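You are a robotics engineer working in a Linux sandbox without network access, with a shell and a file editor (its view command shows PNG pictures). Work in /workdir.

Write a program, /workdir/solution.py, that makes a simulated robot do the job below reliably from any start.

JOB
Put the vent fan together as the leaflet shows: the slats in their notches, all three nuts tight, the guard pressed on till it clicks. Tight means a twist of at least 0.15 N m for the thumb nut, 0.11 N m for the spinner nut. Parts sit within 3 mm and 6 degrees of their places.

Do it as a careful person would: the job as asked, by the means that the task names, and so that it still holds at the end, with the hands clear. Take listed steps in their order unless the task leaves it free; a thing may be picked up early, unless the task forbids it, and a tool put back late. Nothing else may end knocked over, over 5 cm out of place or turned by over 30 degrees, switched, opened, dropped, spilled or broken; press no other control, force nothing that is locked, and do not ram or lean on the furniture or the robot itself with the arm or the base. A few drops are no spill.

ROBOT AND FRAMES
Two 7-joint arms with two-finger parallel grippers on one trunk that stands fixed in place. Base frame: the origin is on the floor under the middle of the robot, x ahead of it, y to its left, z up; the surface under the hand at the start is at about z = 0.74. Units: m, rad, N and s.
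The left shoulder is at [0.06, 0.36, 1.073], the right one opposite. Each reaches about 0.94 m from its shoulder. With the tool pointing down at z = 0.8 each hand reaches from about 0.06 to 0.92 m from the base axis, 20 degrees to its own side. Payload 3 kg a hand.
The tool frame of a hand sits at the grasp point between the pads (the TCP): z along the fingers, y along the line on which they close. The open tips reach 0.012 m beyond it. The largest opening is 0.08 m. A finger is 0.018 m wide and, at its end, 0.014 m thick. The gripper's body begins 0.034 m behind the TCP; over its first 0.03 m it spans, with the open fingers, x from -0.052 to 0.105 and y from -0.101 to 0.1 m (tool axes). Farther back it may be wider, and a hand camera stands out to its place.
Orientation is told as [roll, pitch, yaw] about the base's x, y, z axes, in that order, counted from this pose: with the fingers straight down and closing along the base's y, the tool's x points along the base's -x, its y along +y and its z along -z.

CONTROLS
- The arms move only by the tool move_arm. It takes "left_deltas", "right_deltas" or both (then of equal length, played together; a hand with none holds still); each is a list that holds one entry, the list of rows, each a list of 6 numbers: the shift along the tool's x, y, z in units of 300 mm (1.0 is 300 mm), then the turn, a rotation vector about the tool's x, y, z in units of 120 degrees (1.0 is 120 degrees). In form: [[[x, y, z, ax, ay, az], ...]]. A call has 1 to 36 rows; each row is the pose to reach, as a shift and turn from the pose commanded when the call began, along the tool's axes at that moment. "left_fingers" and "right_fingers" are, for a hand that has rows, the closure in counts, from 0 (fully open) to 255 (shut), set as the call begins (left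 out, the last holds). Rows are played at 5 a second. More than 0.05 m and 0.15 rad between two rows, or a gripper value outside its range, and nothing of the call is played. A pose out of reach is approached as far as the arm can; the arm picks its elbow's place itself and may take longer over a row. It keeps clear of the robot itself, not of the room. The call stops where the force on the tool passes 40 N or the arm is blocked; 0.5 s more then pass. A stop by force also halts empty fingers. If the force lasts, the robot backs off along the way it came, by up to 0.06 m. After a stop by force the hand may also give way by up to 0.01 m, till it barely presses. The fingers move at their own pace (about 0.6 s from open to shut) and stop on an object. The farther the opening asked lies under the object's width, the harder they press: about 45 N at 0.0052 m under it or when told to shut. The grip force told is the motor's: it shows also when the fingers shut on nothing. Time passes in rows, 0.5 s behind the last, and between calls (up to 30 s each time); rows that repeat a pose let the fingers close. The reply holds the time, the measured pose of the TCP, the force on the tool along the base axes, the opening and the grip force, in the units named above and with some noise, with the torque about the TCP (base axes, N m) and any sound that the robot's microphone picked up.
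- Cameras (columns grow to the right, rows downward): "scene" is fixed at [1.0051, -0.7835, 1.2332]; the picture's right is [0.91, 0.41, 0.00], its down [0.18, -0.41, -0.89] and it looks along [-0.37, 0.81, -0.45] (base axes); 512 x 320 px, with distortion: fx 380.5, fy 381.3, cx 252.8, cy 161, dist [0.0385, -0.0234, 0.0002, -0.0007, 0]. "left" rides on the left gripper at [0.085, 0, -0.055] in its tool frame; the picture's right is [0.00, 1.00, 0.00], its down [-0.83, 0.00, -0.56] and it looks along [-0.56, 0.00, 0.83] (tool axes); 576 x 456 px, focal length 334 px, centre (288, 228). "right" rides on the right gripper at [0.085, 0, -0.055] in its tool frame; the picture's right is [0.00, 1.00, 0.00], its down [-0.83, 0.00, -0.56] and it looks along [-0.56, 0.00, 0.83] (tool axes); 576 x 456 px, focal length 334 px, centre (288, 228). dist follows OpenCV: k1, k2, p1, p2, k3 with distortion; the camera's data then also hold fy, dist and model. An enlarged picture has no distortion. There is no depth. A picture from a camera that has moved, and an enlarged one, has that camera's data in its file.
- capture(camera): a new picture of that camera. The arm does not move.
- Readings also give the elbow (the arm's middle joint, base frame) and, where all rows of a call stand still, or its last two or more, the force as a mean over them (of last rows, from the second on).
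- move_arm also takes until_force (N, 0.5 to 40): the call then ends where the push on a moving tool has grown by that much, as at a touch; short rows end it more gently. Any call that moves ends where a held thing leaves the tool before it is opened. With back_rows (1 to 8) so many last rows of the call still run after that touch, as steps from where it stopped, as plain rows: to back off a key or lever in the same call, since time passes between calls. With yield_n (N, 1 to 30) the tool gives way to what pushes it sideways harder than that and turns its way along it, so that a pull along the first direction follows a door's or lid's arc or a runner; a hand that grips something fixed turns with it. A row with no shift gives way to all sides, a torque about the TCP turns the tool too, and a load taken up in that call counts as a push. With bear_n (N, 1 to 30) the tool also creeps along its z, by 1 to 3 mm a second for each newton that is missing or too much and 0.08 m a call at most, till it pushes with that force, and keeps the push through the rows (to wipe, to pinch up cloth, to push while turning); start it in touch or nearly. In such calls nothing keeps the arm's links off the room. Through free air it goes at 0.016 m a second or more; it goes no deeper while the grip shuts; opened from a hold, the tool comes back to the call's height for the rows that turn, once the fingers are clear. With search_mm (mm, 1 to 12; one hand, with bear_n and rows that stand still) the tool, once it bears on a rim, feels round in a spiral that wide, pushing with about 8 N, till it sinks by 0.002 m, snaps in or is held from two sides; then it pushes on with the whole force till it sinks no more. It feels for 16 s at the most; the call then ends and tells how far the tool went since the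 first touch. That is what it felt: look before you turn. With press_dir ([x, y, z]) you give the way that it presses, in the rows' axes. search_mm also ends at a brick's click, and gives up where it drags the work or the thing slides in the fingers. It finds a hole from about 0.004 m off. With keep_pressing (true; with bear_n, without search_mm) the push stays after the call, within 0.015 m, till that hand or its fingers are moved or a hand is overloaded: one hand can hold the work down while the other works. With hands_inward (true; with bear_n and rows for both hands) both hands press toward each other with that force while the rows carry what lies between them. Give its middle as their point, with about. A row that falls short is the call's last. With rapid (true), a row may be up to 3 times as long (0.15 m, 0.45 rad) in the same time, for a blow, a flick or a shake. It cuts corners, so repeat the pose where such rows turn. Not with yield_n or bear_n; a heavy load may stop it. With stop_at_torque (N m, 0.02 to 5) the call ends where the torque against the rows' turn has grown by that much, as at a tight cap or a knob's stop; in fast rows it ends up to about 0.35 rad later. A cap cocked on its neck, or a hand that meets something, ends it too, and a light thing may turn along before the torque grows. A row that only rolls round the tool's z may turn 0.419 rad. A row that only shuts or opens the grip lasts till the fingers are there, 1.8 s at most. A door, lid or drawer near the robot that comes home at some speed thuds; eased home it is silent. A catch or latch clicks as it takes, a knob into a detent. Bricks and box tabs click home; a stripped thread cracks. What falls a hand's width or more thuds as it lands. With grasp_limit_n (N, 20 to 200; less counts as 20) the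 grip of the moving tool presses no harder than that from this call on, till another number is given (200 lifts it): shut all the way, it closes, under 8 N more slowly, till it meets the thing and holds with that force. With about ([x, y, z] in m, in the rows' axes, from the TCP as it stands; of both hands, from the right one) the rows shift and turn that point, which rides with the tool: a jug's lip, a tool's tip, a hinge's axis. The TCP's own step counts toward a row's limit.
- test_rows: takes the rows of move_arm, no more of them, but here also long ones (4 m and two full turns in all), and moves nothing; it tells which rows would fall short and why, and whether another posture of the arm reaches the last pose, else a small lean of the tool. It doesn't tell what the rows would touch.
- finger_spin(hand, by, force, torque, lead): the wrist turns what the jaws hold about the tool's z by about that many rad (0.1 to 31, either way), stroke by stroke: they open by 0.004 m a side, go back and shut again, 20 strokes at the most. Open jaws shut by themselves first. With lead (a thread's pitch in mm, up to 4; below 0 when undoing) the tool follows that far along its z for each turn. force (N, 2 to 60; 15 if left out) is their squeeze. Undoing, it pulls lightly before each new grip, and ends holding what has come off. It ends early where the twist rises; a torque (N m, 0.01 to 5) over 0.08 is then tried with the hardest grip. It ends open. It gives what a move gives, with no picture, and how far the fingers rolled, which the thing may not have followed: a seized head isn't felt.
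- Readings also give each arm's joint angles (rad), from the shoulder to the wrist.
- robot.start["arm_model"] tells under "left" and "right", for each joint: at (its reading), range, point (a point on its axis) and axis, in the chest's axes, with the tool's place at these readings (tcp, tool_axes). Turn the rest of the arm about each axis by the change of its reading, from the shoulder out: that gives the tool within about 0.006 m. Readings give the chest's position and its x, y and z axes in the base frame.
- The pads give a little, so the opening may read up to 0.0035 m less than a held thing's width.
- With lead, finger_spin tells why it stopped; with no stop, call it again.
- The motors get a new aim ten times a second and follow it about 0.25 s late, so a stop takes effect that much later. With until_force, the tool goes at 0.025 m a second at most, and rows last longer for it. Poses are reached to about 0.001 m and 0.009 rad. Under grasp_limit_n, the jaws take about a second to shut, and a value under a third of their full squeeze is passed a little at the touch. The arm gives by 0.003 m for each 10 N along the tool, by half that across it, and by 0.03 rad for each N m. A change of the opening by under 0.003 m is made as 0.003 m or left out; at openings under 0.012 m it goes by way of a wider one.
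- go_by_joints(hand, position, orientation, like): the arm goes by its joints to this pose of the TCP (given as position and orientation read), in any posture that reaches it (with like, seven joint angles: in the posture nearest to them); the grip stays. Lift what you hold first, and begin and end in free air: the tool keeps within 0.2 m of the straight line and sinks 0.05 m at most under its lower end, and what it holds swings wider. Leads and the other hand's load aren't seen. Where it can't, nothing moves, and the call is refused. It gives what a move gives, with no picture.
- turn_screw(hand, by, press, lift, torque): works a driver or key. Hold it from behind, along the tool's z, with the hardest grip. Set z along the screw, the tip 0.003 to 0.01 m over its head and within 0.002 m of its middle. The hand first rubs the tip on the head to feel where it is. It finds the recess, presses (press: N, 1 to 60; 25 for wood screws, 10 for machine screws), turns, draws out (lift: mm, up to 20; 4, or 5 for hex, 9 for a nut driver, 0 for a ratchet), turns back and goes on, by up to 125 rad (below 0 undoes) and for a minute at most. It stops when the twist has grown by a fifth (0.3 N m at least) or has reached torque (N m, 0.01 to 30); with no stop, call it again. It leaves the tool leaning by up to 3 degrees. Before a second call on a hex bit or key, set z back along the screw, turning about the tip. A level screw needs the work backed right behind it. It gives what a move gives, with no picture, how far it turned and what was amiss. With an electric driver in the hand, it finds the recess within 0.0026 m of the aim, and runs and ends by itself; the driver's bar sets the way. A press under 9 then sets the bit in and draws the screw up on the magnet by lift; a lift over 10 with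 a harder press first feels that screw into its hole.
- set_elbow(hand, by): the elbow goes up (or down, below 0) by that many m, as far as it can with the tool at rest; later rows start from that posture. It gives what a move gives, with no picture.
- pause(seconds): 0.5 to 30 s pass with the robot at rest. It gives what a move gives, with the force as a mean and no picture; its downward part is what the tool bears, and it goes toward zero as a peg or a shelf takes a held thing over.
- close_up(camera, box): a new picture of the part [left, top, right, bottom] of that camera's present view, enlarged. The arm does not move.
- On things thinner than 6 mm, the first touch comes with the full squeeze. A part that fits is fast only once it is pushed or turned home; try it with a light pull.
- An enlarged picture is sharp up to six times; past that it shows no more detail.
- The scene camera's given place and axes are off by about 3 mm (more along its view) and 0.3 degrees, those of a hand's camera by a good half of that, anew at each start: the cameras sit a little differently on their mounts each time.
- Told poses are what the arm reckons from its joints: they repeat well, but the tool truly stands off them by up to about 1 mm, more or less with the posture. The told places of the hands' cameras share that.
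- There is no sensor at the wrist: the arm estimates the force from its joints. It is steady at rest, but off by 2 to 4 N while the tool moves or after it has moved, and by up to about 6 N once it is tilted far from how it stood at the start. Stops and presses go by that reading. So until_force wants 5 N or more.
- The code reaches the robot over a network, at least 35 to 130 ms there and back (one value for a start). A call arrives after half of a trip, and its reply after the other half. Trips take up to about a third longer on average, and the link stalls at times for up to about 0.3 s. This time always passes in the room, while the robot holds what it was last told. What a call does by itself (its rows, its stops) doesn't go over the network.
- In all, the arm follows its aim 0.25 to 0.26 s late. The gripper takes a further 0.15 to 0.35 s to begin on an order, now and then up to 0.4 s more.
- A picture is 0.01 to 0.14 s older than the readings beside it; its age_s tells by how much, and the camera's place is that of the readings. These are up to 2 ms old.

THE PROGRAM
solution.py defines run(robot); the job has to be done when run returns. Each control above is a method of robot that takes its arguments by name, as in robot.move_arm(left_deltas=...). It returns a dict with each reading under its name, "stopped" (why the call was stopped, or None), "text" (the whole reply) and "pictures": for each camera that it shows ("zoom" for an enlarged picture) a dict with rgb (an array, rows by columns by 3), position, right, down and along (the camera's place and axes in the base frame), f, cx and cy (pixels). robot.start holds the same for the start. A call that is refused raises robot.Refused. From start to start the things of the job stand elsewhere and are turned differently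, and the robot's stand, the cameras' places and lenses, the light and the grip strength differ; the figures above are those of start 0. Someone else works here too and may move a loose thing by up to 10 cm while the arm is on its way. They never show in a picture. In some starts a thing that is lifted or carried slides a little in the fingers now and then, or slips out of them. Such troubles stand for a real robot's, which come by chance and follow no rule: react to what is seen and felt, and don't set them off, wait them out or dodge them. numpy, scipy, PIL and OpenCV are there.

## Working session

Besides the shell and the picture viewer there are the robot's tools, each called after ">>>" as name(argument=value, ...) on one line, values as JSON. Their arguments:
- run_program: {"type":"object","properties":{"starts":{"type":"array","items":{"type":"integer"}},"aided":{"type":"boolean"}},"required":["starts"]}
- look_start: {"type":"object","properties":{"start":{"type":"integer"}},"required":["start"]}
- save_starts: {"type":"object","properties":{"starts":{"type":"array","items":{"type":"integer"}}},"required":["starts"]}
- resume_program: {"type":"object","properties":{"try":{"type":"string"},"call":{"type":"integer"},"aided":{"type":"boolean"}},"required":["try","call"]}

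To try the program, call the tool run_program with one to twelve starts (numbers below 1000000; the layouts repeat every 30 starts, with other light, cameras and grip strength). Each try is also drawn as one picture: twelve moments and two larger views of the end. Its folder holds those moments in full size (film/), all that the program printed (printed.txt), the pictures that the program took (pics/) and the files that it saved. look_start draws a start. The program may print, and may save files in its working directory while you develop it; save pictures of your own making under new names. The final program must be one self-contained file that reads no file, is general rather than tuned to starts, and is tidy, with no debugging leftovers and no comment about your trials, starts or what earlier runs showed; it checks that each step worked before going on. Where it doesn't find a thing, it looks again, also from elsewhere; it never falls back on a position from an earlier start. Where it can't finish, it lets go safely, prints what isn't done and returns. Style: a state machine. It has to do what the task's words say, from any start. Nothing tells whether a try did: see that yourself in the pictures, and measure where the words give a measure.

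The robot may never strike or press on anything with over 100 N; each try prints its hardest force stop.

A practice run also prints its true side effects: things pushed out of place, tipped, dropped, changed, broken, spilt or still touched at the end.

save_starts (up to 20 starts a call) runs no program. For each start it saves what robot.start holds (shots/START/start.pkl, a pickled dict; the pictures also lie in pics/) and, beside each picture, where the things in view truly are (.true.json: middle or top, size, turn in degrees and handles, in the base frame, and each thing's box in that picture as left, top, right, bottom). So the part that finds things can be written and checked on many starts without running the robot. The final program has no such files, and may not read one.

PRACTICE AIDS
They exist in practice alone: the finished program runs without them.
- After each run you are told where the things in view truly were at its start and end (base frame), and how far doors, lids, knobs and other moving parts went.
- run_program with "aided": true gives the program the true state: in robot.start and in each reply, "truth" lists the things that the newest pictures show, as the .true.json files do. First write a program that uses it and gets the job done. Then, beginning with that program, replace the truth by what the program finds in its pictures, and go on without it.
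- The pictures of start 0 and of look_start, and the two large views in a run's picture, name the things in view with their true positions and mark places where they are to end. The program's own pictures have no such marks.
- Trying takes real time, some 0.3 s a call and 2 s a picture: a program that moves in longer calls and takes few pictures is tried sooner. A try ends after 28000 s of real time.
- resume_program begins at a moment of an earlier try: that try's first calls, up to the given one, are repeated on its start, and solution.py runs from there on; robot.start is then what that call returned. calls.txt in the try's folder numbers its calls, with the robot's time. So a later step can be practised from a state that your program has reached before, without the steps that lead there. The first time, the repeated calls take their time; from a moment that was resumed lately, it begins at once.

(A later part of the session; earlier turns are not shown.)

```bash
cd /workdir && cat src/p3_vision.py src/p4_arm.py
```

```text
# ---------------------------------------------------------------- seeing

ALONG = unit(np.array([85.0, 0.0, -125.0]))
MOUNT = pose_of((-0.085, 0.0, 0.055), np.c_[(0, 1, 0), np.cross(ALONG, (0, 1, 0)), ALONG])
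TRAY_GREEN = np.array([68.7, 85.0, 71.3])
CHROMA_GAIN = 2.0
FAINTEST_EDGE, FAINTEST_PAINT = 0.012, 0.2
CELL = 2 * MM
DIRECTIONS = 12
ASKEW = (0.01, 0.01, 0.01, 0.3, 0.3, 0.1)


def ramp(value, none, full):
    return np.clip((value - none) / (full - none), 0, 1)


class View:
    """A hand camera's picture with the poses of hand and camera; balance holds the gains that undo its colour cast."""

    def __init__(self, picture, place, opening, mount, balance):
        told = np.c_[picture["right"], picture["down"], picture["along"]]
        self.hand = pose_of(place, Rotation.from_matrix(told @ MOUNT[:3, :3].T).as_matrix())
        self.camera = self.hand @ mount
        self.focal, self.centre = picture["f"], np.array([picture["cx"], picture["cy"]]) - 0.5
        self.rgb = np.asarray(picture["rgb"])[..., :3]
        self.fingers = finger_shape(opening)
        self.colours = self.colour_maps(np.float32(np.minimum(self.rgb * balance, 255)))
        light = self.rgb.astype(np.float32)
        grey = light.mean(2, keepdims=True)
        self.tones = cv2.GaussianBlur(grey + CHROMA_GAIN * cv2.GaussianBlur(light - grey, (0, 0), 0.7), (0, 0), 0.7)

    def project(self, points):
        local = carry(inverse(self.camera), points)
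        depth = np.maximum(local[..., 2:], 1e-3)
        return self.focal * local[..., :2] / depth + self.centre, depth[..., 0]

    def contains(self, pixels, border=3):
        return ((pixels > border) & (pixels < np.array(self.rgb.shape[1::-1]) - 1 - border)).all(-1)

    def sees(self, points, others=()):
        """Which points lie in the picture, clear of the fingers and of other (shape, pose) pairs."""
        seen = self.contains(self.project(points)[0])
        for shape, pose in [(self.fingers, self.hand), *others]:
            back = inverse(pose)
            seen &= ~shape.hides(carry(back, self.camera[:3, 3]), carry(back, points), 0.7 * MM)
        return seen

    @staticmethod
    def sample(image, pixels):
        pixels = pixels.astype(np.float32)
        return cv2.remap(image, pixels[..., 0], pixels[..., 1], cv2.INTER_LINEAR, borderMode=cv2.BORDER_REPLICATE)

    @staticmethod
    def colour_maps(rgb):
        """How well each pixel has each colour, from 0 to 1."""
        red, green, blue = np.moveaxis(cv2.GaussianBlur(rgb, (0, 0), 0.7), 2, 0)
        light = (red + green + blue) / 3 + 10
        warmth, tint = (red - blue) / light / 0.03, (green - (red + blue) / 2) / light / 0.03
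        neutral = ramp(np.abs(tint), 3.5, 2)
        return {"green": ramp(tint, 2.5, 4.5) * ramp(warmth, -11, -7),
                "teal": ramp(tint, 1.5, 3) * ramp(warmth, -4, -7),
                "orange": ramp(tint, -5, -3) * ramp(warmth, 12, 16),
                "red": ramp(tint, -1.5, -4),
                "grey": neutral * ramp(warmth, 1.2, -0.6) * ramp(light, 60, 90) * ramp(light, 258, 240),
                "slate": neutral * ramp(warmth + light / 40, 7, 5.2),
                "white": neutral * ramp(warmth, 10, 6) * ramp(light, 100, 150),
                "black": neutral * ramp(light, 160, 120)}

    def painted(self, shape, pose, others=()):
        """How well the thing's coloured spots are borne out; those out of sight don't count."""
        match = 1.0
        for colour, spots in shape.spots:
            points = carry(pose, spots)
            seen = self.sees(points, others) & ~shape.hides(carry(inverse(pose), self.camera[:3, 3]), spots, -1 * MM)
            if seen.any():
                match = min(match, self.sample(self.colours[colour], self.project(points[seen])[0][None]).mean())
        return match

    def flatten(self, image, xs, ys, z):
        """The image as a map of the level plane at height z, and where it covers that plane."""
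        pixels = self.project(np.stack(np.broadcast_arrays(xs[:, None], ys[None], z), -1))[0]
        return self.sample(image, pixels), self.contains(pixels)

    def edge_maps(self, xs, ys, z):
        """For each direction, how clearly an edge runs across it on the level plane at height z."""
        tones, covered = self.flatten(self.tones, xs, ys, z)
        along_x, along_y = np.gradient(cv2.GaussianBlur(tones, (0, 0), 0.6), axis=(0, 1))
        doubled = ((along_x + 1j * along_y) ** 2).mean(2)
        strength = covered * ramp(np.sqrt(np.abs(doubled)) / (tones.mean(2) + 25), 0.008, 0.04)
        doubled /= np.abs(doubled) + 1e-6
        turns = np.exp(-2j * np.pi * np.arange(DIRECTIONS) / DIRECTIONS)
        return [cv2.dilate(np.float32(strength * ramp((doubled * turn).real, 0.4, 0.9)), None) for turn in turns]

    def edges(self, shape, pose, reach, others=()):
        """Looks across each visible model edge, up to reach (m) either way, for the picture's edge."""
        eye = carry(inverse(pose), self.camera[:3, 3])
        outline, tangents = shape.outline(eye)
        points = carry(pose, outline)
        keep = self.sees(points, others) & ~shape.hides(eye, outline, -0.15 * MM)
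        if not keep.any():
            return None
        points = points[keep]
        pixels, depth = self.project(points)
        along = self.project(points + 1e-4 * tangents[keep] @ pose[:3, :3].T)[0] - pixels
        along /= np.linalg.norm(along, axis=1, keepdims=True) + 1e-12
        across = along[:, ::-1] * (-1, 1)
        scale = self.focal / depth
        span = np.maximum(reach * scale, 2.0)
        steps = np.arange(-np.ceil(span.max()) - 1.5, np.ceil(span.max()) + 1.6, 0.5)
        lines = pixels[:, None] + steps[None, :, None] * across[:, None]
        width = np.clip(0.3 * shape.spacing * MM * scale, 0.7, 3.0)[:, None, None] * along[:, None]
        profile = sum(self.sample(self.tones, lines + side * width) for side in (-1, 0, 1)) / 3
        slope = np.linalg.norm(profile[:, 2:] - profile[:, :-2], axis=2) / np.sqrt(3)
        before, here, after, steps = slope[:, :-2], slope[:, 1:-1], slope[:, 2:], steps[2:-2]
        contrast = here / (profile[:, 2:-2].mean(2) + 25)
        peaks = (here >= before) & (here > after) & (contrast > FAINTEST_EDGE) & (np.abs(steps) <= span[:, None])
        merit = peaks * np.sqrt(np.minimum(contrast, 0.25)) * np.exp(-(steps / span[:, None]) ** 2)
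        rows, best = np.arange(len(points)), merit.argmax(1)
        before, here, after = before[rows, best], here[rows, best], after[rows, best]
        offset = steps[best] + 0.25 * (after - before) / np.maximum(2 * here - before - after, 1e-6)
        weight = peaks[rows, best] * np.minimum(contrast[rows, best] / 0.06, 1.0)
        weight = weight / (1 + (offset / np.maximum(0.35 * span, 0.8)) ** 2)
        # How the offset, in pixels, changes as the point moves.
        local = np.c_[across, -(across * (pixels - self.centre)).sum(1) / self.focal] * scale[:, None]
        return {"points": points, "tangents": tangents[keep], "offset": offset, "weight": weight, "scale": scale,
                "found": peaks[rows, best], "gain": local @ self.camera[:3, :3].T}


def fit(shape, guess, views, spread, reach=3 * MM, others=(), prior=None):
    """Moves a pose till the model's edges lie on the pictures' edges.

    spread gives how far the pose may lie off the prior: shifts along and turns about the base's axes.
    Returns the pose and its support: the share of the model's visible edges that the pictures bear out,
    as the geometric mean over those along its x and those along its y.
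    """
    pose, prior = guess.copy(), guess if prior is None else prior
    stiffness = 1 / np.square(spread)
    for span in np.r_[np.geomspace(reach, 0.4 * MM, 7), [0.4 * MM] * 2]:
        error = np.r_[prior[:3, 3] - pose[:3, 3], Rotation.from_matrix(prior[:3, :3] @ pose[:3, :3].T).as_rotvec()]
        normal, pull, hits, ways = np.diag(stiffness), stiffness * error, [], []
        for view in views:
            edges = view.edges(shape, pose, span, others)
            if edges is None:
                continue
            rows = np.c_[edges["gain"], np.cross(edges["points"] - pose[:3, 3], edges["gain"])]
            weight = edges["weight"] / (1 + (0.25 * MM * edges["scale"]) ** 2)
            normal = normal + rows.T @ (rows * weight[:, None])
            pull = pull + rows.T @ (weight * edges["offset"])
            hits.extend(edges["found"] & (np.abs(edges["offset"]) < np.maximum(0.35 * MM * edges["scale"], 0.8)))
            ways.extend(edges["tangents"][:, :2] ** 2 + 0.02)
        if len(hits) < 12:
            return guess, 0.0
        step = np.linalg.solve(normal, pull)
        pose = pose_of(pose[:3, 3] + step[:3], spin(step[3:]) @ pose[:3, :3])
    return pose, np.sqrt(np.prod(np.dot(hits, ways) / np.sum(ways, axis=0)))


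def best_fit(shape, guesses, views, spread, **options):
    """The best of the fits from several guesses; a very good one ends the search."""
    best = guesses[0], 0.0
    for guess in guesses:
        if best[1] < 0.85:
            best = max(best, fit(shape, guess, views, spread, **options), key=lambda pair: pair[1])
    return best


def candidates(shape, view, centre, radius, floor, count, attitude=np.eye(4)):
    """Rough poses of a thing that lies in this attitude about a place, the likeliest first."""
    chosen = np.linspace(0, len(shape.points) - 1, 70).astype(int)
    points, tangents = carry(attitude, shape.points[chosen]), shape.tangents[chosen] @ attitude[:3, :3].T
    patches = [(colour, carry(attitude, spots)) for colour, spots in shape.spots]
    extent = np.linalg.norm(np.vstack([points, *(spots for _, spots in patches)])[:, :2], axis=1).max()
    margin, size = int(extent / CELL) + 2, 2 * int(radius / CELL) + 1
    axis = (np.arange(2 * (size + 2 * margin)) / 2 - size // 2 - margin) * CELL
    xs, ys = centre[0] + axis, centre[1] + axis
    heights = np.round(points[:, 2] / MM)
    edges = {z: [m[::2, ::2].copy() for m in view.edge_maps(xs, ys, floor + z * MM)] for z in set(heights)}
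    paints = [np.multiply(*view.flatten(view.colours[colour], xs[::2], ys[::2], floor + spots[:, 2].mean()))
              for colour, spots in patches]

    def mean_at(maps, places):
        cells = np.round(places[:, :2] / CELL).astype(int) + margin
        return sum(m[i:i + size, j:j + size] for m, (i, j) in zip(maps, cells)) / len(cells)

    best, best_yaw = np.zeros((size, size), np.float32), np.zeros((size, size))
    for yaw in np.arange(0, max(shape.period, 1e-6), 1.5 * CELL / extent):
        turn = upright(0, 0, 0, yaw)
        across = np.arctan2(tangents[:, 1], tangents[:, 0]) + yaw + np.pi / 2
        bins = np.round(across / np.pi * DIRECTIONS).astype(int) % DIRECTIONS
        score = mean_at([edges[z][b] for z, b in zip(heights, bins)], carry(turn, points))
        for paint, (_, spots) in zip(paints, patches):
            score *= 0.2 + 0.8 * np.minimum(mean_at([paint] * len(spots), carry(turn, spots)) / 0.7, 1)
        best_yaw[score > best] = yaw
        best = np.maximum(best, score)
    poses = []
    while len(poses) < count and best.max() > 0.25:
        i, j = np.unravel_index(best.argmax(), best.shape)
        poses.append(upright(xs[2 * (i + margin)], ys[2 * (j + margin)], floor, best_yaw[i, j]) @ attitude)
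        best[max(i - 3, 0):i + 4, max(j - 3, 0):j + 4] = 0
    return poses


def lying(shape, rise=0.1 * MM):
    """The spread for fit of a thing that lies level."""
    return 0.01, 0.01, rise, 1e-6, 1e-6, 0.1 if shape.period else 1e-6


def best_of(shape, views, fits, least, spacing):
    """Those (pose, support) pairs that have the thing's colours and no better one beside them, the best first."""
    found = []
    for pose, support in sorted(fits, key=lambda pair: -pair[1]):
        distances = [np.linalg.norm(shape.middle(pose) - shape.middle(other)) for other, _ in found]
        if support > least and min(distances, default=1) > spacing:
            if max(view.painted(shape, pose) for view in views) > FAINTEST_PAINT:
                found.append((pose, support))
    return found


def find(shape, view, centre, radius, floor, count=4):
    """The upright things of this shape about a place, as (pose, support), the best borne out first."""
    fits = [fit(shape, guess, [view], lying(shape)) for guess in candidates(shape, view, centre, radius, floor, count)]
    return best_of(shape, [view], fits, 0.5, 20 * MM)


def find_askew(shape, views, centre, radius, floors):
    """Like find, for things that may lie anyhow at any of these heights; it takes views from two places.

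    Few edges show of a thing that lies overturned, so its support counts a little less.
    """
    middle = pose_of(shape.middle(np.eye(4)))
    turns = np.r_[ring(14 * DEG, 0, 4), np.outer((0, -8, 8), (0, 0, DEG))]
    leans = [middle @ pose_of(axes=spin(turn)) @ inverse(middle) for turn in turns]
    fits = []
    for attitude in shape.attitudes:
        rough = [fit(shape, guess, views, ASKEW, 5 * MM) for floor in floors for view in views
                 for guess in candidates(shape, view, centre, radius, floor, 6, attitude)]
        fits += rough + [fit(shape, pose @ lean, views, ASKEW, 5 * MM)
                         for pose, _ in best_of(shape, views, rough, 0.2, 5 * MM)[:10] for lean in leans]
    return best_of(shape, views, [(pose, support - 0.06 * overturned(pose)) for pose, support in fits], 0.7, 12 * MM)


def find_tray(view):
    """The corners of the green tray nearest the middle of the view, or None."""
    xs, ys = np.arange(0.3, 1.0, CELL), view.hand[1, 3] + np.arange(-0.4, 0.4, CELL)
    green = np.multiply(*view.flatten(view.colours["green"], xs, ys, TRAY_RIM)) > 0.5
    patches = cv2.morphologyEx(np.uint8(green), cv2.MORPH_OPEN, np.ones((2, 2)))
    outlines = [cv2.convexHull(c) for c in cv2.findContours(patches, cv2.RETR_EXTERNAL, cv2.CHAIN_APPROX_SIMPLE)[0]]
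    largest = max(outlines, key=cv2.contourArea, default=None)
    if largest is None or not 0.055 < cv2.contourArea(largest) * CELL ** 2 < 0.095:
        return None
    return cv2.boxPoints(cv2.minAreaRect(largest))[:, ::-1] * CELL + (xs[0], ys[0])


def find_balance(view, corners):
    """The gains for red, green and blue that give the tray its own colour."""
    xs, ys = np.linspace(corners.min(0), corners.max(0), 60).T
    green = np.multiply(*view.flatten(view.colours["green"], xs, ys, TRAY_FLOOR)) > 0.5
    gains = TRAY_GREEN / view.flatten(view.rgb, xs, ys, TRAY_FLOOR)[0][green].mean(0)
    return gains / gains.min()


def find_leaflet(views, limit):
    """A pose on the leaflet's foot, facing forward: the foremost long white edge behind a limit; or None."""
    xs, ys = np.arange(0.25, limit + 0.05, MM), np.arange(-0.45, 0.45, MM)
    edges = np.max([view.edge_maps(xs, ys, TABLE)[0] * view.flatten(view.colours["white"], xs - 3 * MM, ys, TABLE)[0]
                    for view in views], axis=0)
    edges[xs > limit] = 0
    slants = np.arange(-0.15, 0.15, 0.005)
    lengths = np.array([View.sample(edges, np.stack(np.broadcast_arrays(
        np.arange(len(ys)), np.arange(len(xs))[:, None] - slant * ys / MM), -1)).sum(1) * MM for slant in slants])
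    long = np.flatnonzero(lengths.max(0) > 0.22)
    if not len(long):
        return None
    lengths[:, :max(long[-1] - 8, 0)] = 0
    slant, row = np.unravel_index(lengths.argmax(), lengths.shape)
    return upright(xs[row], 0, TABLE, slants[slant])


def find_mount(view):
    """How the camera sits on the hand, from where it sees the fully open fingers; and the support."""
    view.fingers = Shape(1)
    shifts = [MOUNT[:3, :3] @ (0, down, along) for down in (-2, 0, 2) for along in (-7, -3.5, 0, 3.5, 7)]
    fits = [fit(PADS, view.hand @ pose_of(shift * MM), [view], [3 * MM] * 3 + [0.0025] * 3, prior=view.hand)
            for shift in shifts]
    hand, support = max(fits, key=lambda pair: pair[1])
    return inverse(hand) @ view.camera, support


# ---------------------------------------------------------------- the arms

FLIP = np.array([-1.0, 1.0, -1.0])
WIDEST = 0.08
TRAVEL = 0.89


class Setback(Exception):
    """A step didn't work out."""


class Link:
    """The robot, its latest readings and what it has heard."""

    def __init__(self, robot):
        self.robot, self.reply, self.sounds = robot, robot.start, []

    def call(self, control, **arguments):
        try:
            self.reply = getattr(self.robot, control)(**arguments)
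        except self.robot.Refused as refusal:
            raise Setback(f"{control} was refused: {refusal}") from refusal
        self.sounds += [line for line in self.reply["text"].splitlines() if line.startswith("heard")]
        return self.reply

    def heard(self, *words):
        return any(word in sound for sound in self.sounds for word in words)


class Arm:
    """One arm with its gripper and camera.

    Rows count from the commanded pose, which the arm misses by a little each time. So that pose is kept
    as the aim, and is drawn toward the readings only slowly.
    """

    def __init__(self, link, side):
        self.link, self.side = link, side
        self.sign = 1 if side == "left" else -1
        self.shoulder = np.array([0.06, self.sign * 0.36, 1.073])
        self.mount, self.balance = MOUNT, np.ones(3)
        self.aim, self.trust = self.pose, 1

    def reading(self, name):
        return self.link.reply[f"{self.side}_{name}"]

    @property
    def pose(self):
        return posed(self.reading("position"), self.reading("orientation"))

    @property
    def opening(self):
        return self.reading("opening")

    def wrist(self, pose):
        """How far the wrist is turned from the middle of its range at this pose."""
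        x, y, _ = pose[:3, 3] - self.shoulder
        return wrap(yaw_of(pose) - np.arctan2(y, x) + self.sign * 45 * DEG)

    def slack(self, pose):
        """How far inside the arm's reach a pose lies; the wrist's range counts 0.1 m a radian."""
        reach = 0.81 - np.linalg.norm(pose[:2, 3] - self.shoulder[:2])
        return min(reach, 0.1 * (155 * DEG - abs(self.wrist(pose))))

    def line(self, start, end, stride):
        """Poses along the straight way, turning the way that the wrist can."""
        first, last = (np.r_[pose[:3, 3], angles_of(pose)] for pose in (start, end))
        change = last - first
        change[5] = self.wrist(end) - self.wrist(start) + wrap(change[5] - self.wrist(end) + self.wrist(start))
        count = int(max(np.linalg.norm(change[:3]) / stride, np.linalg.norm(change[3:]) / 0.13)) + 1
        steps = first + np.outer(np.arange(1, count + 1) / count, change)
        return [posed(step[:3], step[3:]) for step in steps]

    def send(self, rows, opening=None, **options):
        """Plays rows of shift (m) and turn (rad) in the hand's axes; tells why the call was stopped, if it was."""
        rows = np.array(rows, float)
        options[f"{self.side}_deltas"] = [(rows * np.r_[FLIP / 0.3, FLIP / (120 * DEG)]).tolist()]
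        if opening is not None:
            options[f"{self.side}_fingers"] = round(255 * (1 - opening / WIDEST))
        stopped = self.link.call("move_arm", **options)["stopped"]
        self.aim = self.aim @ pose_of(rows[-1, :3], spin(rows[-1, 3:]))
        if stopped and ("until_force" not in options or "held thing" in stopped):
            self.aim, self.trust = self.pose, 1
            raise Setback(f"the {self.side} arm was stopped: {stopped}")
        return stopped

    def play(self, poses, opening=None, **options):
        return self.send([step_between(self.aim, pose) for pose in poses], opening, **options)

    def follow(self, poses, opening=None):
        """Goes through the poses, where nothing should be in the way."""
        for i in range(0, len(poses), 20):
            part = poses[i:i + 20]
            self.play(part + part[-1:], opening)
            distance, turn = gap(self.pose, self.aim)
            self.trust = 1 if distance > 2.5 * MM or turn > 1.2 * DEG else min(self.trust + 1, 8)
            step = step_between(self.aim, self.pose) / self.trust
            self.aim = self.aim @ pose_of(step[:3], spin(step[3:]))
            if distance > 12 * MM or turn > 4 * DEG:
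                raise Setback(f"the {self.side} arm fell short")

    def go(self, *targets, opening=None, stride=0.035):
        ends = [self.aim, *targets]
        self.follow([pose for start, end in zip(ends, targets) for pose in self.line(start, end, stride)], opening)

    def travel(self, target, opening=None):
        """Goes up, across and down."""
        corners = [at_height(pose, TRAVEL) for pose in (self.aim, target) if pose[2, 3] < TRAVEL - 5 * MM]
        self.go(*corners, target, opening=opening)

    def lower(self, target):
        """Goes gently to a pose nearby and stops at a touch; gives the height by which it fell short."""
        start = self.aim
        if self.play(self.line(start, target, max(4 * MM, gap(start, target)[0] / 30)), until_force=7):
            self.aim = min(self.line(start, target, 0.2 * MM), key=lambda pose: gap(pose, self.pose)[0])
        return self.pose[2, 3] - target[2, 3]

    def press(self, poses, force):
        """Goes through the poses while bearing down with a force; then eases off."""
        self.play(poses, bear_n=force)
        for _ in range(6):
            if self.reading("ft_force")[2] > 6:
                self.rise(0.3 * MM * self.reading("ft_force")[2])
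        self.aim, self.trust = self.pose, 1

    def rise(self, height):
        self.play(self.line(self.aim, raised(self.aim, height), 0.015))

    def advance(self, distance):
        """Goes the way that the fingers point."""
        self.send(np.outer((1, 2, 3), (0, 0, -distance / 3, 0, 0, 0)))

    def fingers(self, opening):
        self.send([np.zeros(6)], opening)

    def roll(self, angle, sink=0.0, press=0.0):
        """Turns the hand about its own axis, anticlockwise from above; it sinks on the way, and by press at once."""
        count = int(abs(angle) / 0.39) + 1
        shares = np.r_[np.zeros(2 * (press > 0)), np.arange(1, count + 1) / count]
        self.send(np.outer(shares, (0, 0, -sink, 0, 0, angle)) - (0, 0, press, 0, 0, 0))

    def within_wrist(self, angle):
        """The roll that comes nearest to this angle, give or take a full turn, within the wrist's range."""
        joint = self.reading("joint angles")[6] + 45 * DEG
        return joint - np.clip(wrap(joint - angle), -158 * DEG, 158 * DEG)

    def unwind(self):
        """Goes back to the plain posture, in free air, if the shoulder's joints have turned against each other."""
        joints = self.reading("joint angles")
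        if abs(joints[2]) > 0.8:
            with suppress(Setback):
                self.link.call("go_by_joints", hand=self.side, like=[joints[0] + joints[2], 0, 0, *joints[3:]],
                               position=self.reading("position"), orientation=self.reading("orientation"))
            self.aim, self.trust = self.pose, 1

    def look(self):
        picture = self.link.robot.capture(camera=self.side)["pictures"][self.side]
        return View(picture, self.reading("position"), self.opening, self.mount, self.balance)
```

```bash
cd /workdir && cat src/p5_bench.py
```

```text
# ---------------------------------------------------------------- handling the parts

@dataclass(frozen=True)
class Part:
    """A kind of part and how it is handled; lengths in mm."""
    name: str
    shape: Shape
    side: str       # the arm that handles it
    height: float
    hold: float     # the grasp point's height over its underside
    width: float    # the opening when it is held
    gape: float     # the opening with which the fingers come down
    lift: float     # its underside's height over the table when it is carried

    def fills(self, arm):
        return abs(arm.opening / MM - self.width) < 2


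SLAT_PART = Part("slat", SLAT, "left", 9, 15.5, 6.7, 15, 52)
PIN_PART = Part("slat", STRAY_SLAT, "left", 22, 13, 4.6, 20, 52)
HOUSING_PART = Part("housing", HOUSING, "right", 72, 41, 41.6, 50, 43)
NUT_PART = Part("thumb nut", NUT, "right", 17, 20, 21.6, 34, 40)
WHEEL_PART = Part("fan wheel", WHEEL, "left", 22, 27, 30.8, 42, 52)
SPINNER_PART = Part("spinner nut", SPINNER, "right", 18, 17.5, 21.9, 34, 43)
GUARD_PART = Part("guard", GUARD, "left", 42, 44, 30.5, 45, 43)

HAND_OUTLINE = MM * np.array([(x, y, 34) for x in (-26, 26) for y in range(-100, 101, 25)]
                             + [(x, y, 48) for x in (-105, -70, 50) for y in (-25, 25)]
                             + [(0, y, -12) for y in (-35, 35)])
FEELERS = MM * np.array([(0, 0), (1.2, 0), (-1.2, 0), (0, 1.2), (0, -1.2), (2.4, 0), (-2.4, 0)])
OVER_TUBE = TABLE + 98 * MM
BERTH = 0.135


@dataclass
class Load:
    """A part in a hand."""
    part: Part
    pose: np.ndarray    # in the hand's axes
    support: float = 0.0


class Bench:
    """What is known of the table, and the skills that the job's steps share."""

    def __init__(self, robot):
        self.link = Link(robot)
        self.arms = {side: Arm(self.link, side) for side in ("left", "right")}
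        self.left, self.right = self.arms.values()
        self.trays, self.leaflet = {}, None
        self.work, self.shape = None, FRAME     # where the frame lies, and what is on top of the work
        self.play = np.zeros(2)                 # how far the housing sits off the frame's middle
        self.spot = None                        # where it should lie
        self.load = None
        self.home = None                        # where the latest part was taken from
        self.fellows = []                       # where the others of its kind are
        self.stray = None                       # a part that may lie anyhow, and about where
        self.misses = Counter()

    def park(self, arm):
        rest = upright(self.leaflet[0, 3] + 0.03, arm.sign * 0.42, 1.03)
        if gap(arm.pose, rest)[0] > 20 * MM:
            arm.travel(rest)

    def use(self, side):
        """Gives an arm, with the other out of its way."""
        self.park(self.right if side == "left" else self.left)
        return self.arms[side]

    def room(self, arm, hand, beside_tube=False):
        """The least that the hand has to spare: to the leaflet, to its arm's limits and to the housing's tube."""
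        points = carry(hand, HAND_OUTLINE)
        ahead = carry(inverse(self.leaflet), points)
        spare = [arm.slack(hand), (ahead[:, 0] + ahead[:, 2] / LEAFLET_SLOPE).min()]
        if beside_tube:
            local = carry(inverse(self.work), points)
            spare.append(np.maximum(np.linalg.norm(local[:, :2], axis=1) - 56 * MM, local[:, 2] - 96 * MM).min())
        return min(*spare, 20 * MM)

    def overlook(self, arm, centre, height):
        """A picture of the table about a place."""
        arm.travel(upright(max(centre[0] - 0.05, self.leaflet[0, 3]), np.clip(centre[1], -0.42, 0.42), height))
        arm.unwind()
        return arm.look()

    def sight(self, view, guess):
        """Measures the work, if it lies near the guess: what is on top, and then the frame under that."""
        guesses = [pose_of(shift) @ guess for shift in np.r_[[(0, 0, 0)], ring(4 * MM, 0, 6)]]
        top, support = best_fit(self.shape, guesses, [view], lying(self.shape, 1 * MM))
        frame = top
        if self.shape is not FRAME and support > 0.6:
            turns = sorted(np.arange(-44, 46, 2) * DEG, key=abs)
            guesses = [upright(*top[:3, 3], yaw_of(self.work) + turn) for turn in turns]
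            frame, support = best_fit(BASE, guesses, [view], (MM, MM, 0.2 * MM, 1e-6, 1e-6, 0.1), reach=2 * MM,
                                      others=[(self.shape, top)])
        if support < 0.6 or apart(top, frame) > 3 * MM or view.painted(self.shape, top) < FAINTEST_PAINT:
            return False
        self.work, self.play = frame, carry(inverse(frame), top[:3, 3])[:2]
        return True

    def locate(self, arm):
        """Measures the work anew, looking farther round if it has moved; gives a picture of it."""
        for ahead, aside, height in ((0, 0, 0.98), (0, 0, 1.05), (0.06, 0.08 * arm.sign, 1.05), (0.06, 0, 1.05)):
            centre = self.work[:2, 3] + (ahead, aside)
            view = self.overlook(arm, centre, height)
            if any(self.sight(view, guess) for guess in [self.work, *candidates(self.shape, view, centre, 0.16, TABLE, 4)]):
                if np.linalg.norm(centre - self.work[:2, 3]) < 0.04 and height < 1:
                    return view
                return self.overlook(arm, self.work[:2, 3], 0.98)
        raise Setback("the work is not in sight")

    def on_axis(self, height):
        """A pose on the housing's shaft, so many mm over the frame's underside."""
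        return shifted(self.work, *self.play, height * MM)

    def on_work(self, pose):
        return np.abs(carry(inverse(self.work), pose[:3, 3])[:2]).max() < 82 * MM

    def within_tray(self, point):
        """How far inside a tray's outline a point lies."""
        return max(cv2.pointPolygonTest(np.float32(corners), np.float32(point[:2]), True)
                   for corners in self.trays.values())

    def seek(self, arm, part):
        """The poses of the loose parts of a kind that lie level: on their tray, or else round about."""
        tray, work = self.trays[part.side].mean(0), self.work[:2, 3]
        for centre in (tray, (tray + work) / 2, tray + (0.1, 0), tray + (0, arm.sign * 0.1), work + (0.08, 0)):
            view = self.overlook(arm, centre, 1.03)
            found = [pose for floor in (TRAY_FLOOR, TABLE) for pose, support in find(part.shape, view, centre, 0.24, floor, 12)
                     if support > 0.75 and (self.within_tray(pose[:, 3]) > 0) == (floor > TABLE)
                     and not self.on_work(pose) and carry(inverse(self.leaflet), pose[:3, 3])[0] > 0]
            if found and part is HOUSING_PART:
                turns = [found[0] @ upright(0, 0, 0, turn) for turn in (0, np.pi / 2)]
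                return [max(turns, key=lambda turn: fit(HOLES, turn, [view], [0.3 * MM] * 3 + [1e-6] * 3, 1 * MM)[1])]
            if found:
                return sorted(found, key=lambda pose: apart(pose, self.work))
        self.stray = part, self.work
        raise Setback(f"no {part.name} is in sight")

    def cramped(self, part, hand):
        """The share of the open fingertips that would come down on a tray's rim, the frame or a fellow part."""
        tips = carry(hand, MM * np.array([(x, side * (part.gape / 2 + y), -12)
                                          for x in (-9, 0, 9) for y in (0, 7, 14) for side in (-1, 1)]))
        met = np.array([tip[2] < TRAY_RIM and -2 * MM < self.within_tray(tip) < 9 * MM for tip in tips])
        for shape, pose in [(FRAME, self.work), *((part.shape, fellow) for fellow in self.fellows)]:
            met |= shape.hides(carry(inverse(pose) @ hand, (0, 0, 1)), carry(inverse(pose), tips), 1 * MM)
        return met.mean()

    def vacancy(self, arm):
        """The pose on the arm's tray that lies farthest from anything."""
        corners = self.trays[arm.side]
        view = self.overlook(arm, corners.mean(0), 1.03)
        xs, ys = (np.arange(axis.min() - 0.02, axis.max() + 0.02, CELL) for axis in corners.T)
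        green = np.multiply(*view.flatten(view.colours["green"], xs, ys, TRAY_FLOOR)) > 0.5
        i, j = np.unravel_index(cv2.distanceTransform(np.uint8(green), cv2.DIST_L2, 5).argmax(), green.shape)
        return upright(xs[i], ys[j], TRAY_FLOOR)

    def choose_grip(self, arm, part, pose, goals=()):
        """The hand's pose in the part's axes that leaves most room, where it is taken and at one of its goals."""
        misses = self.misses[part.name]
        liked_yaw = (0 if part.side == "left" else np.pi / 2) + 1.1 * misses
        liked_offset = (0, 0, 30, -30)[misses % 4] * MM
        step = np.pi if part is SLAT_PART else np.pi / 2 if part is HOUSING_PART else np.pi / 12
        offsets = range(-40, 41, 10) if part is SLAT_PART else [0]
        grips = [upright(x * MM, 0, part.hold * MM, yaw) for x in offsets for yaw in np.arange(0, 2 * np.pi, step)]

        def merit(grip):
            hand = unrolled(pose @ grip)
            there = max((self.room(arm, goal @ grip) for goal in goals), default=1)
            here = self.room(arm, hand, self.shape is not FRAME)
            roll, pitch, yaw = angles_of(pose @ grip)
            liking = np.cos(yaw - liked_yaw) - 20 * abs(roll) + 5 * pitch - 1.2 * abs(grip[0, 3] - liked_offset) / MM
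            return min(here, there) + MM * (liking - 150 * np.sqrt(self.cramped(part, hand)))

        return max(grips, key=merit)

    def approach(self, arm, part, pose, grip, spread, views=()):
        """Brings the hand over a part, and measures that twice on the way; gives its pose."""
        shape, hover = part.shape, (part.height - part.hold + 22) * MM
        arm.travel(shifted(unrolled(pose @ grip), z=hover + 0.1), part.gape * MM)
        far = arm.look()
        pose, support = fit(shape, pose, [far], lying(shape), 4 * MM)
        if support > 0.5:
            self.descend(arm, part, shifted(unrolled(pose @ grip), z=hover))
            near = arm.look()
            support = fit(shape, pose, [near], spread)[1]
        if support < 0.55:
            self.misses[part.name] += 1
            if self.misses[part.name] > 1 and not self.stray:
                self.stray, self.home = (part, pose), None
            raise Setback(f"the {part.name} has moved")
        pose, _ = fit(shape, pose, [*views, far, near], spread)
        arm.go(shifted(unrolled(pose @ grip), z=hover))
        return pose

    def drag(self, arm, pose):
        """Presses on a slat whose ridge lies too near something for the fingers, and draws it toward its flap."""
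        hands = [levelled(pose @ upright(0, 5 * MM, 21 * MM, yaw)) for yaw in (-np.pi / 2, np.pi / 2)]
        hand = max(hands, key=lambda hand: self.room(arm, hand))
        arm.travel(raised(hand, 15 * MM), 0)
        arm.lower(raised(hand, -4 * MM))
        arm.press(arm.line(arm.aim, pose_of(16 * MM * levelled(pose)[:3, 1]) @ arm.aim, 3 * MM), 8)
        arm.rise(15 * MM)

    def descend(self, arm, part, hand, deeper=0.0):
        """Lowers the open fingers to a pose at a part, and so much deeper if nothing is in the way."""
        if arm.lower(raised(hand, -deeper)) > 3 * MM + deeper:
            self.misses[part.name] += 1
            raise Setback(f"the fingers met something at the {part.name}")

    def seize(self, arm, part, pose, grip, deeper=0.0):
        try:
            self.descend(arm, part, unrolled(pose @ grip), deeper)
        except Setback:
            if part is SLAT_PART and tilt_of(pose) < 3 * DEG:
                self.drag(arm, pose)
            raise
        arm.fingers(0)
        if not part.fills(arm):
            self.misses[part.name] += 1
            self.stray = part, pose
            raise Setback(f"the fingers missed the {part.name}")
        self.misses[part.name] = 0
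        self.load = Load(part, pose_of((inverse(arm.pose) @ pose)[:3, 3] * (1, 0, 1), grip[:3, :3].T))

    def pick(self, arm, part, pose, views):
        """Grips a part that may lie askew."""
        grip = self.choose_grip(arm, part, pose)
        self.seize(arm, part, self.approach(arm, part, pose, grip, ASKEW, views), grip, 3 * MM)

    def fetch(self, part, goals=(), built_in=()):
        """Finds a part, grips it, and notes how it sits in the fingers."""
        arm, self.fellows, self.home = self.use(part.side), list(built_in), None
        loose = self.seek(arm, part)
        self.home = loose.pop(self.misses[part.name] % len(loose))
        self.fellows += loose
        grip = self.choose_grip(arm, part, self.home, goals)
        self.seize(arm, part, self.approach(arm, part, self.home, grip, lying(part.shape, 0.7 * MM)), grip)
        pose, self.load.support = fit(part.shape, arm.pose @ self.load.pose, [arm.look()], lying(part.shape, 0.02 * MM))
        if self.load.support < 0.5:
            raise Setback(f"the {part.name} sits badly in the fingers")
        self.load.pose = inverse(arm.pose) @ pose
        return arm

    def hand_for(self, pose):
        """The hand's pose that gives the held part this pose."""
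        return pose @ inverse(self.load.pose)

    def turned_for(self, pose, yaw):
        """The pose of a round held part at this place when the hand has this yaw."""
        return upright(*pose[:3, 3], yaw + yaw_of(self.load.pose))

    def bring(self, arm, pose):
        """Carries the held part to a pose: low, but within a berth of the tube high enough to clear it."""
        goal, drop = self.hand_for(pose), self.load.pose[2, 3]
        low = TABLE + self.load.part.lift * MM - drop
        way = [arm.aim, *arm.line(arm.aim, goal, 5 * MM)]
        near = [hand for hand in way if apart(hand, self.work) < BERTH]
        if self.shape is FRAME or min(apart(hand, self.work) for hand in way) > 0.085:
            corners = [at_height(hand, max(low, arm.aim[2, 3])) for hand in (arm.aim, goal)]
        else:
            corners = [at_height(hand, low) for hand in (arm.aim, near[0]) if apart(arm.aim, self.work) > BERTH]
            corners += [at_height(hand, OVER_TUBE - drop) for hand in (near[0], near[-1])]
            if apart(goal, self.work) > BERTH:
                corners.append(at_height(goal, OVER_TUBE - drop))
        arm.go(*corners, goal, stride=0.02)

    def inspect(self, arm):
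        """Checks that the held part still sits in the fingers as it did; gives the picture."""
        load = self.load
        view, expected = arm.look(), arm.pose @ load.pose
        spread = (1 * MM, 1 * MM, 0.3 * MM, 0.02, 0.02, 0.02)
        fits = [fit(load.part.shape, raised(expected, -sag * MM), [view], spread, 2 * MM) for sag in (0, 3, 6, 9)]
        pose, support = max(fits, key=lambda pair: pair[1] + 0.12 * (pair is fits[0]))
        distance, turn = gap(pose, expected)
        if not load.part.fills(arm) or support < load.support - 0.35 or distance > 2 * MM or turn > 3 * DEG:
            raise Setback(f"the {load.part.name} has slid in the fingers")
        return view

    def measure(self, shape, guess, views, spread, others=()):
        """Fits a shape to pictures in which the held part hides some of it."""
        others = [*others, *((self.load.part.shape, view.hand @ self.load.pose) for view in views)]
        return fit(shape, guess, views, spread, others=others)

    def confirm(self, shape, guess, views, others=()):
        """The pose of the work, or of a part of it, as seen past the held part."""
        pose, support = self.measure(shape, guess, views, lying(shape, 0.7 * MM), others)
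        if support < 0.5 or apart(pose, guess) > 5 * MM:
            raise Setback("the work isn't where it was")
        return pose

    def set_down(self, arm, pose, hover, allowed):
        """Lowers the held part to a pose; where it lands more than allowed above it, feels round for the way in."""
        for x, y in FEELERS:
            hand = shifted(self.hand_for(pose), x, y)
            arm.go(at_height(arm.aim, hand[2, 3] + hover), raised(hand, hover), stride=0.02)
            if arm.lower(raised(hand, -2 * MM)) < allowed + 2 * MM:
                return
        raise Setback(f"the {self.load.part.name} doesn't go into its place")

    def release(self, arm, gape):
        arm.rise(0.5 * MM)
        arm.fingers(gape * MM)
        self.load = None

    def put_back(self, arm):
        """Lays the held part down where it was taken from."""
        part, home = self.load.part, self.home
        if not part.shape.period:
            home = self.turned_for(home, np.pi / 2 * (part.side == "right"))
        homes = [home @ upright(0, 0, 0, turn) for turn in (0, np.pi)]
        home = max(homes, key=lambda home: self.room(arm, self.hand_for(home)))
        self.bring(arm, raised(home, 20 * MM))
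        arm.lower(self.hand_for(raised(home, -4 * MM)))
        self.release(arm, part.gape)
        self.stray = None

    def clear_hands(self):
        """Lets go of whatever is gripped, and lifts the hands."""
        for arm in self.arms.values():
            if arm.reading("gripper_force") > 5:
                arm.fingers(arm.opening + 10 * MM)
            if arm.pose[2, 3] < TRAVEL - 5 * MM:
                arm.go(at_height(arm.aim, TRAVEL), stride=0.02)
```

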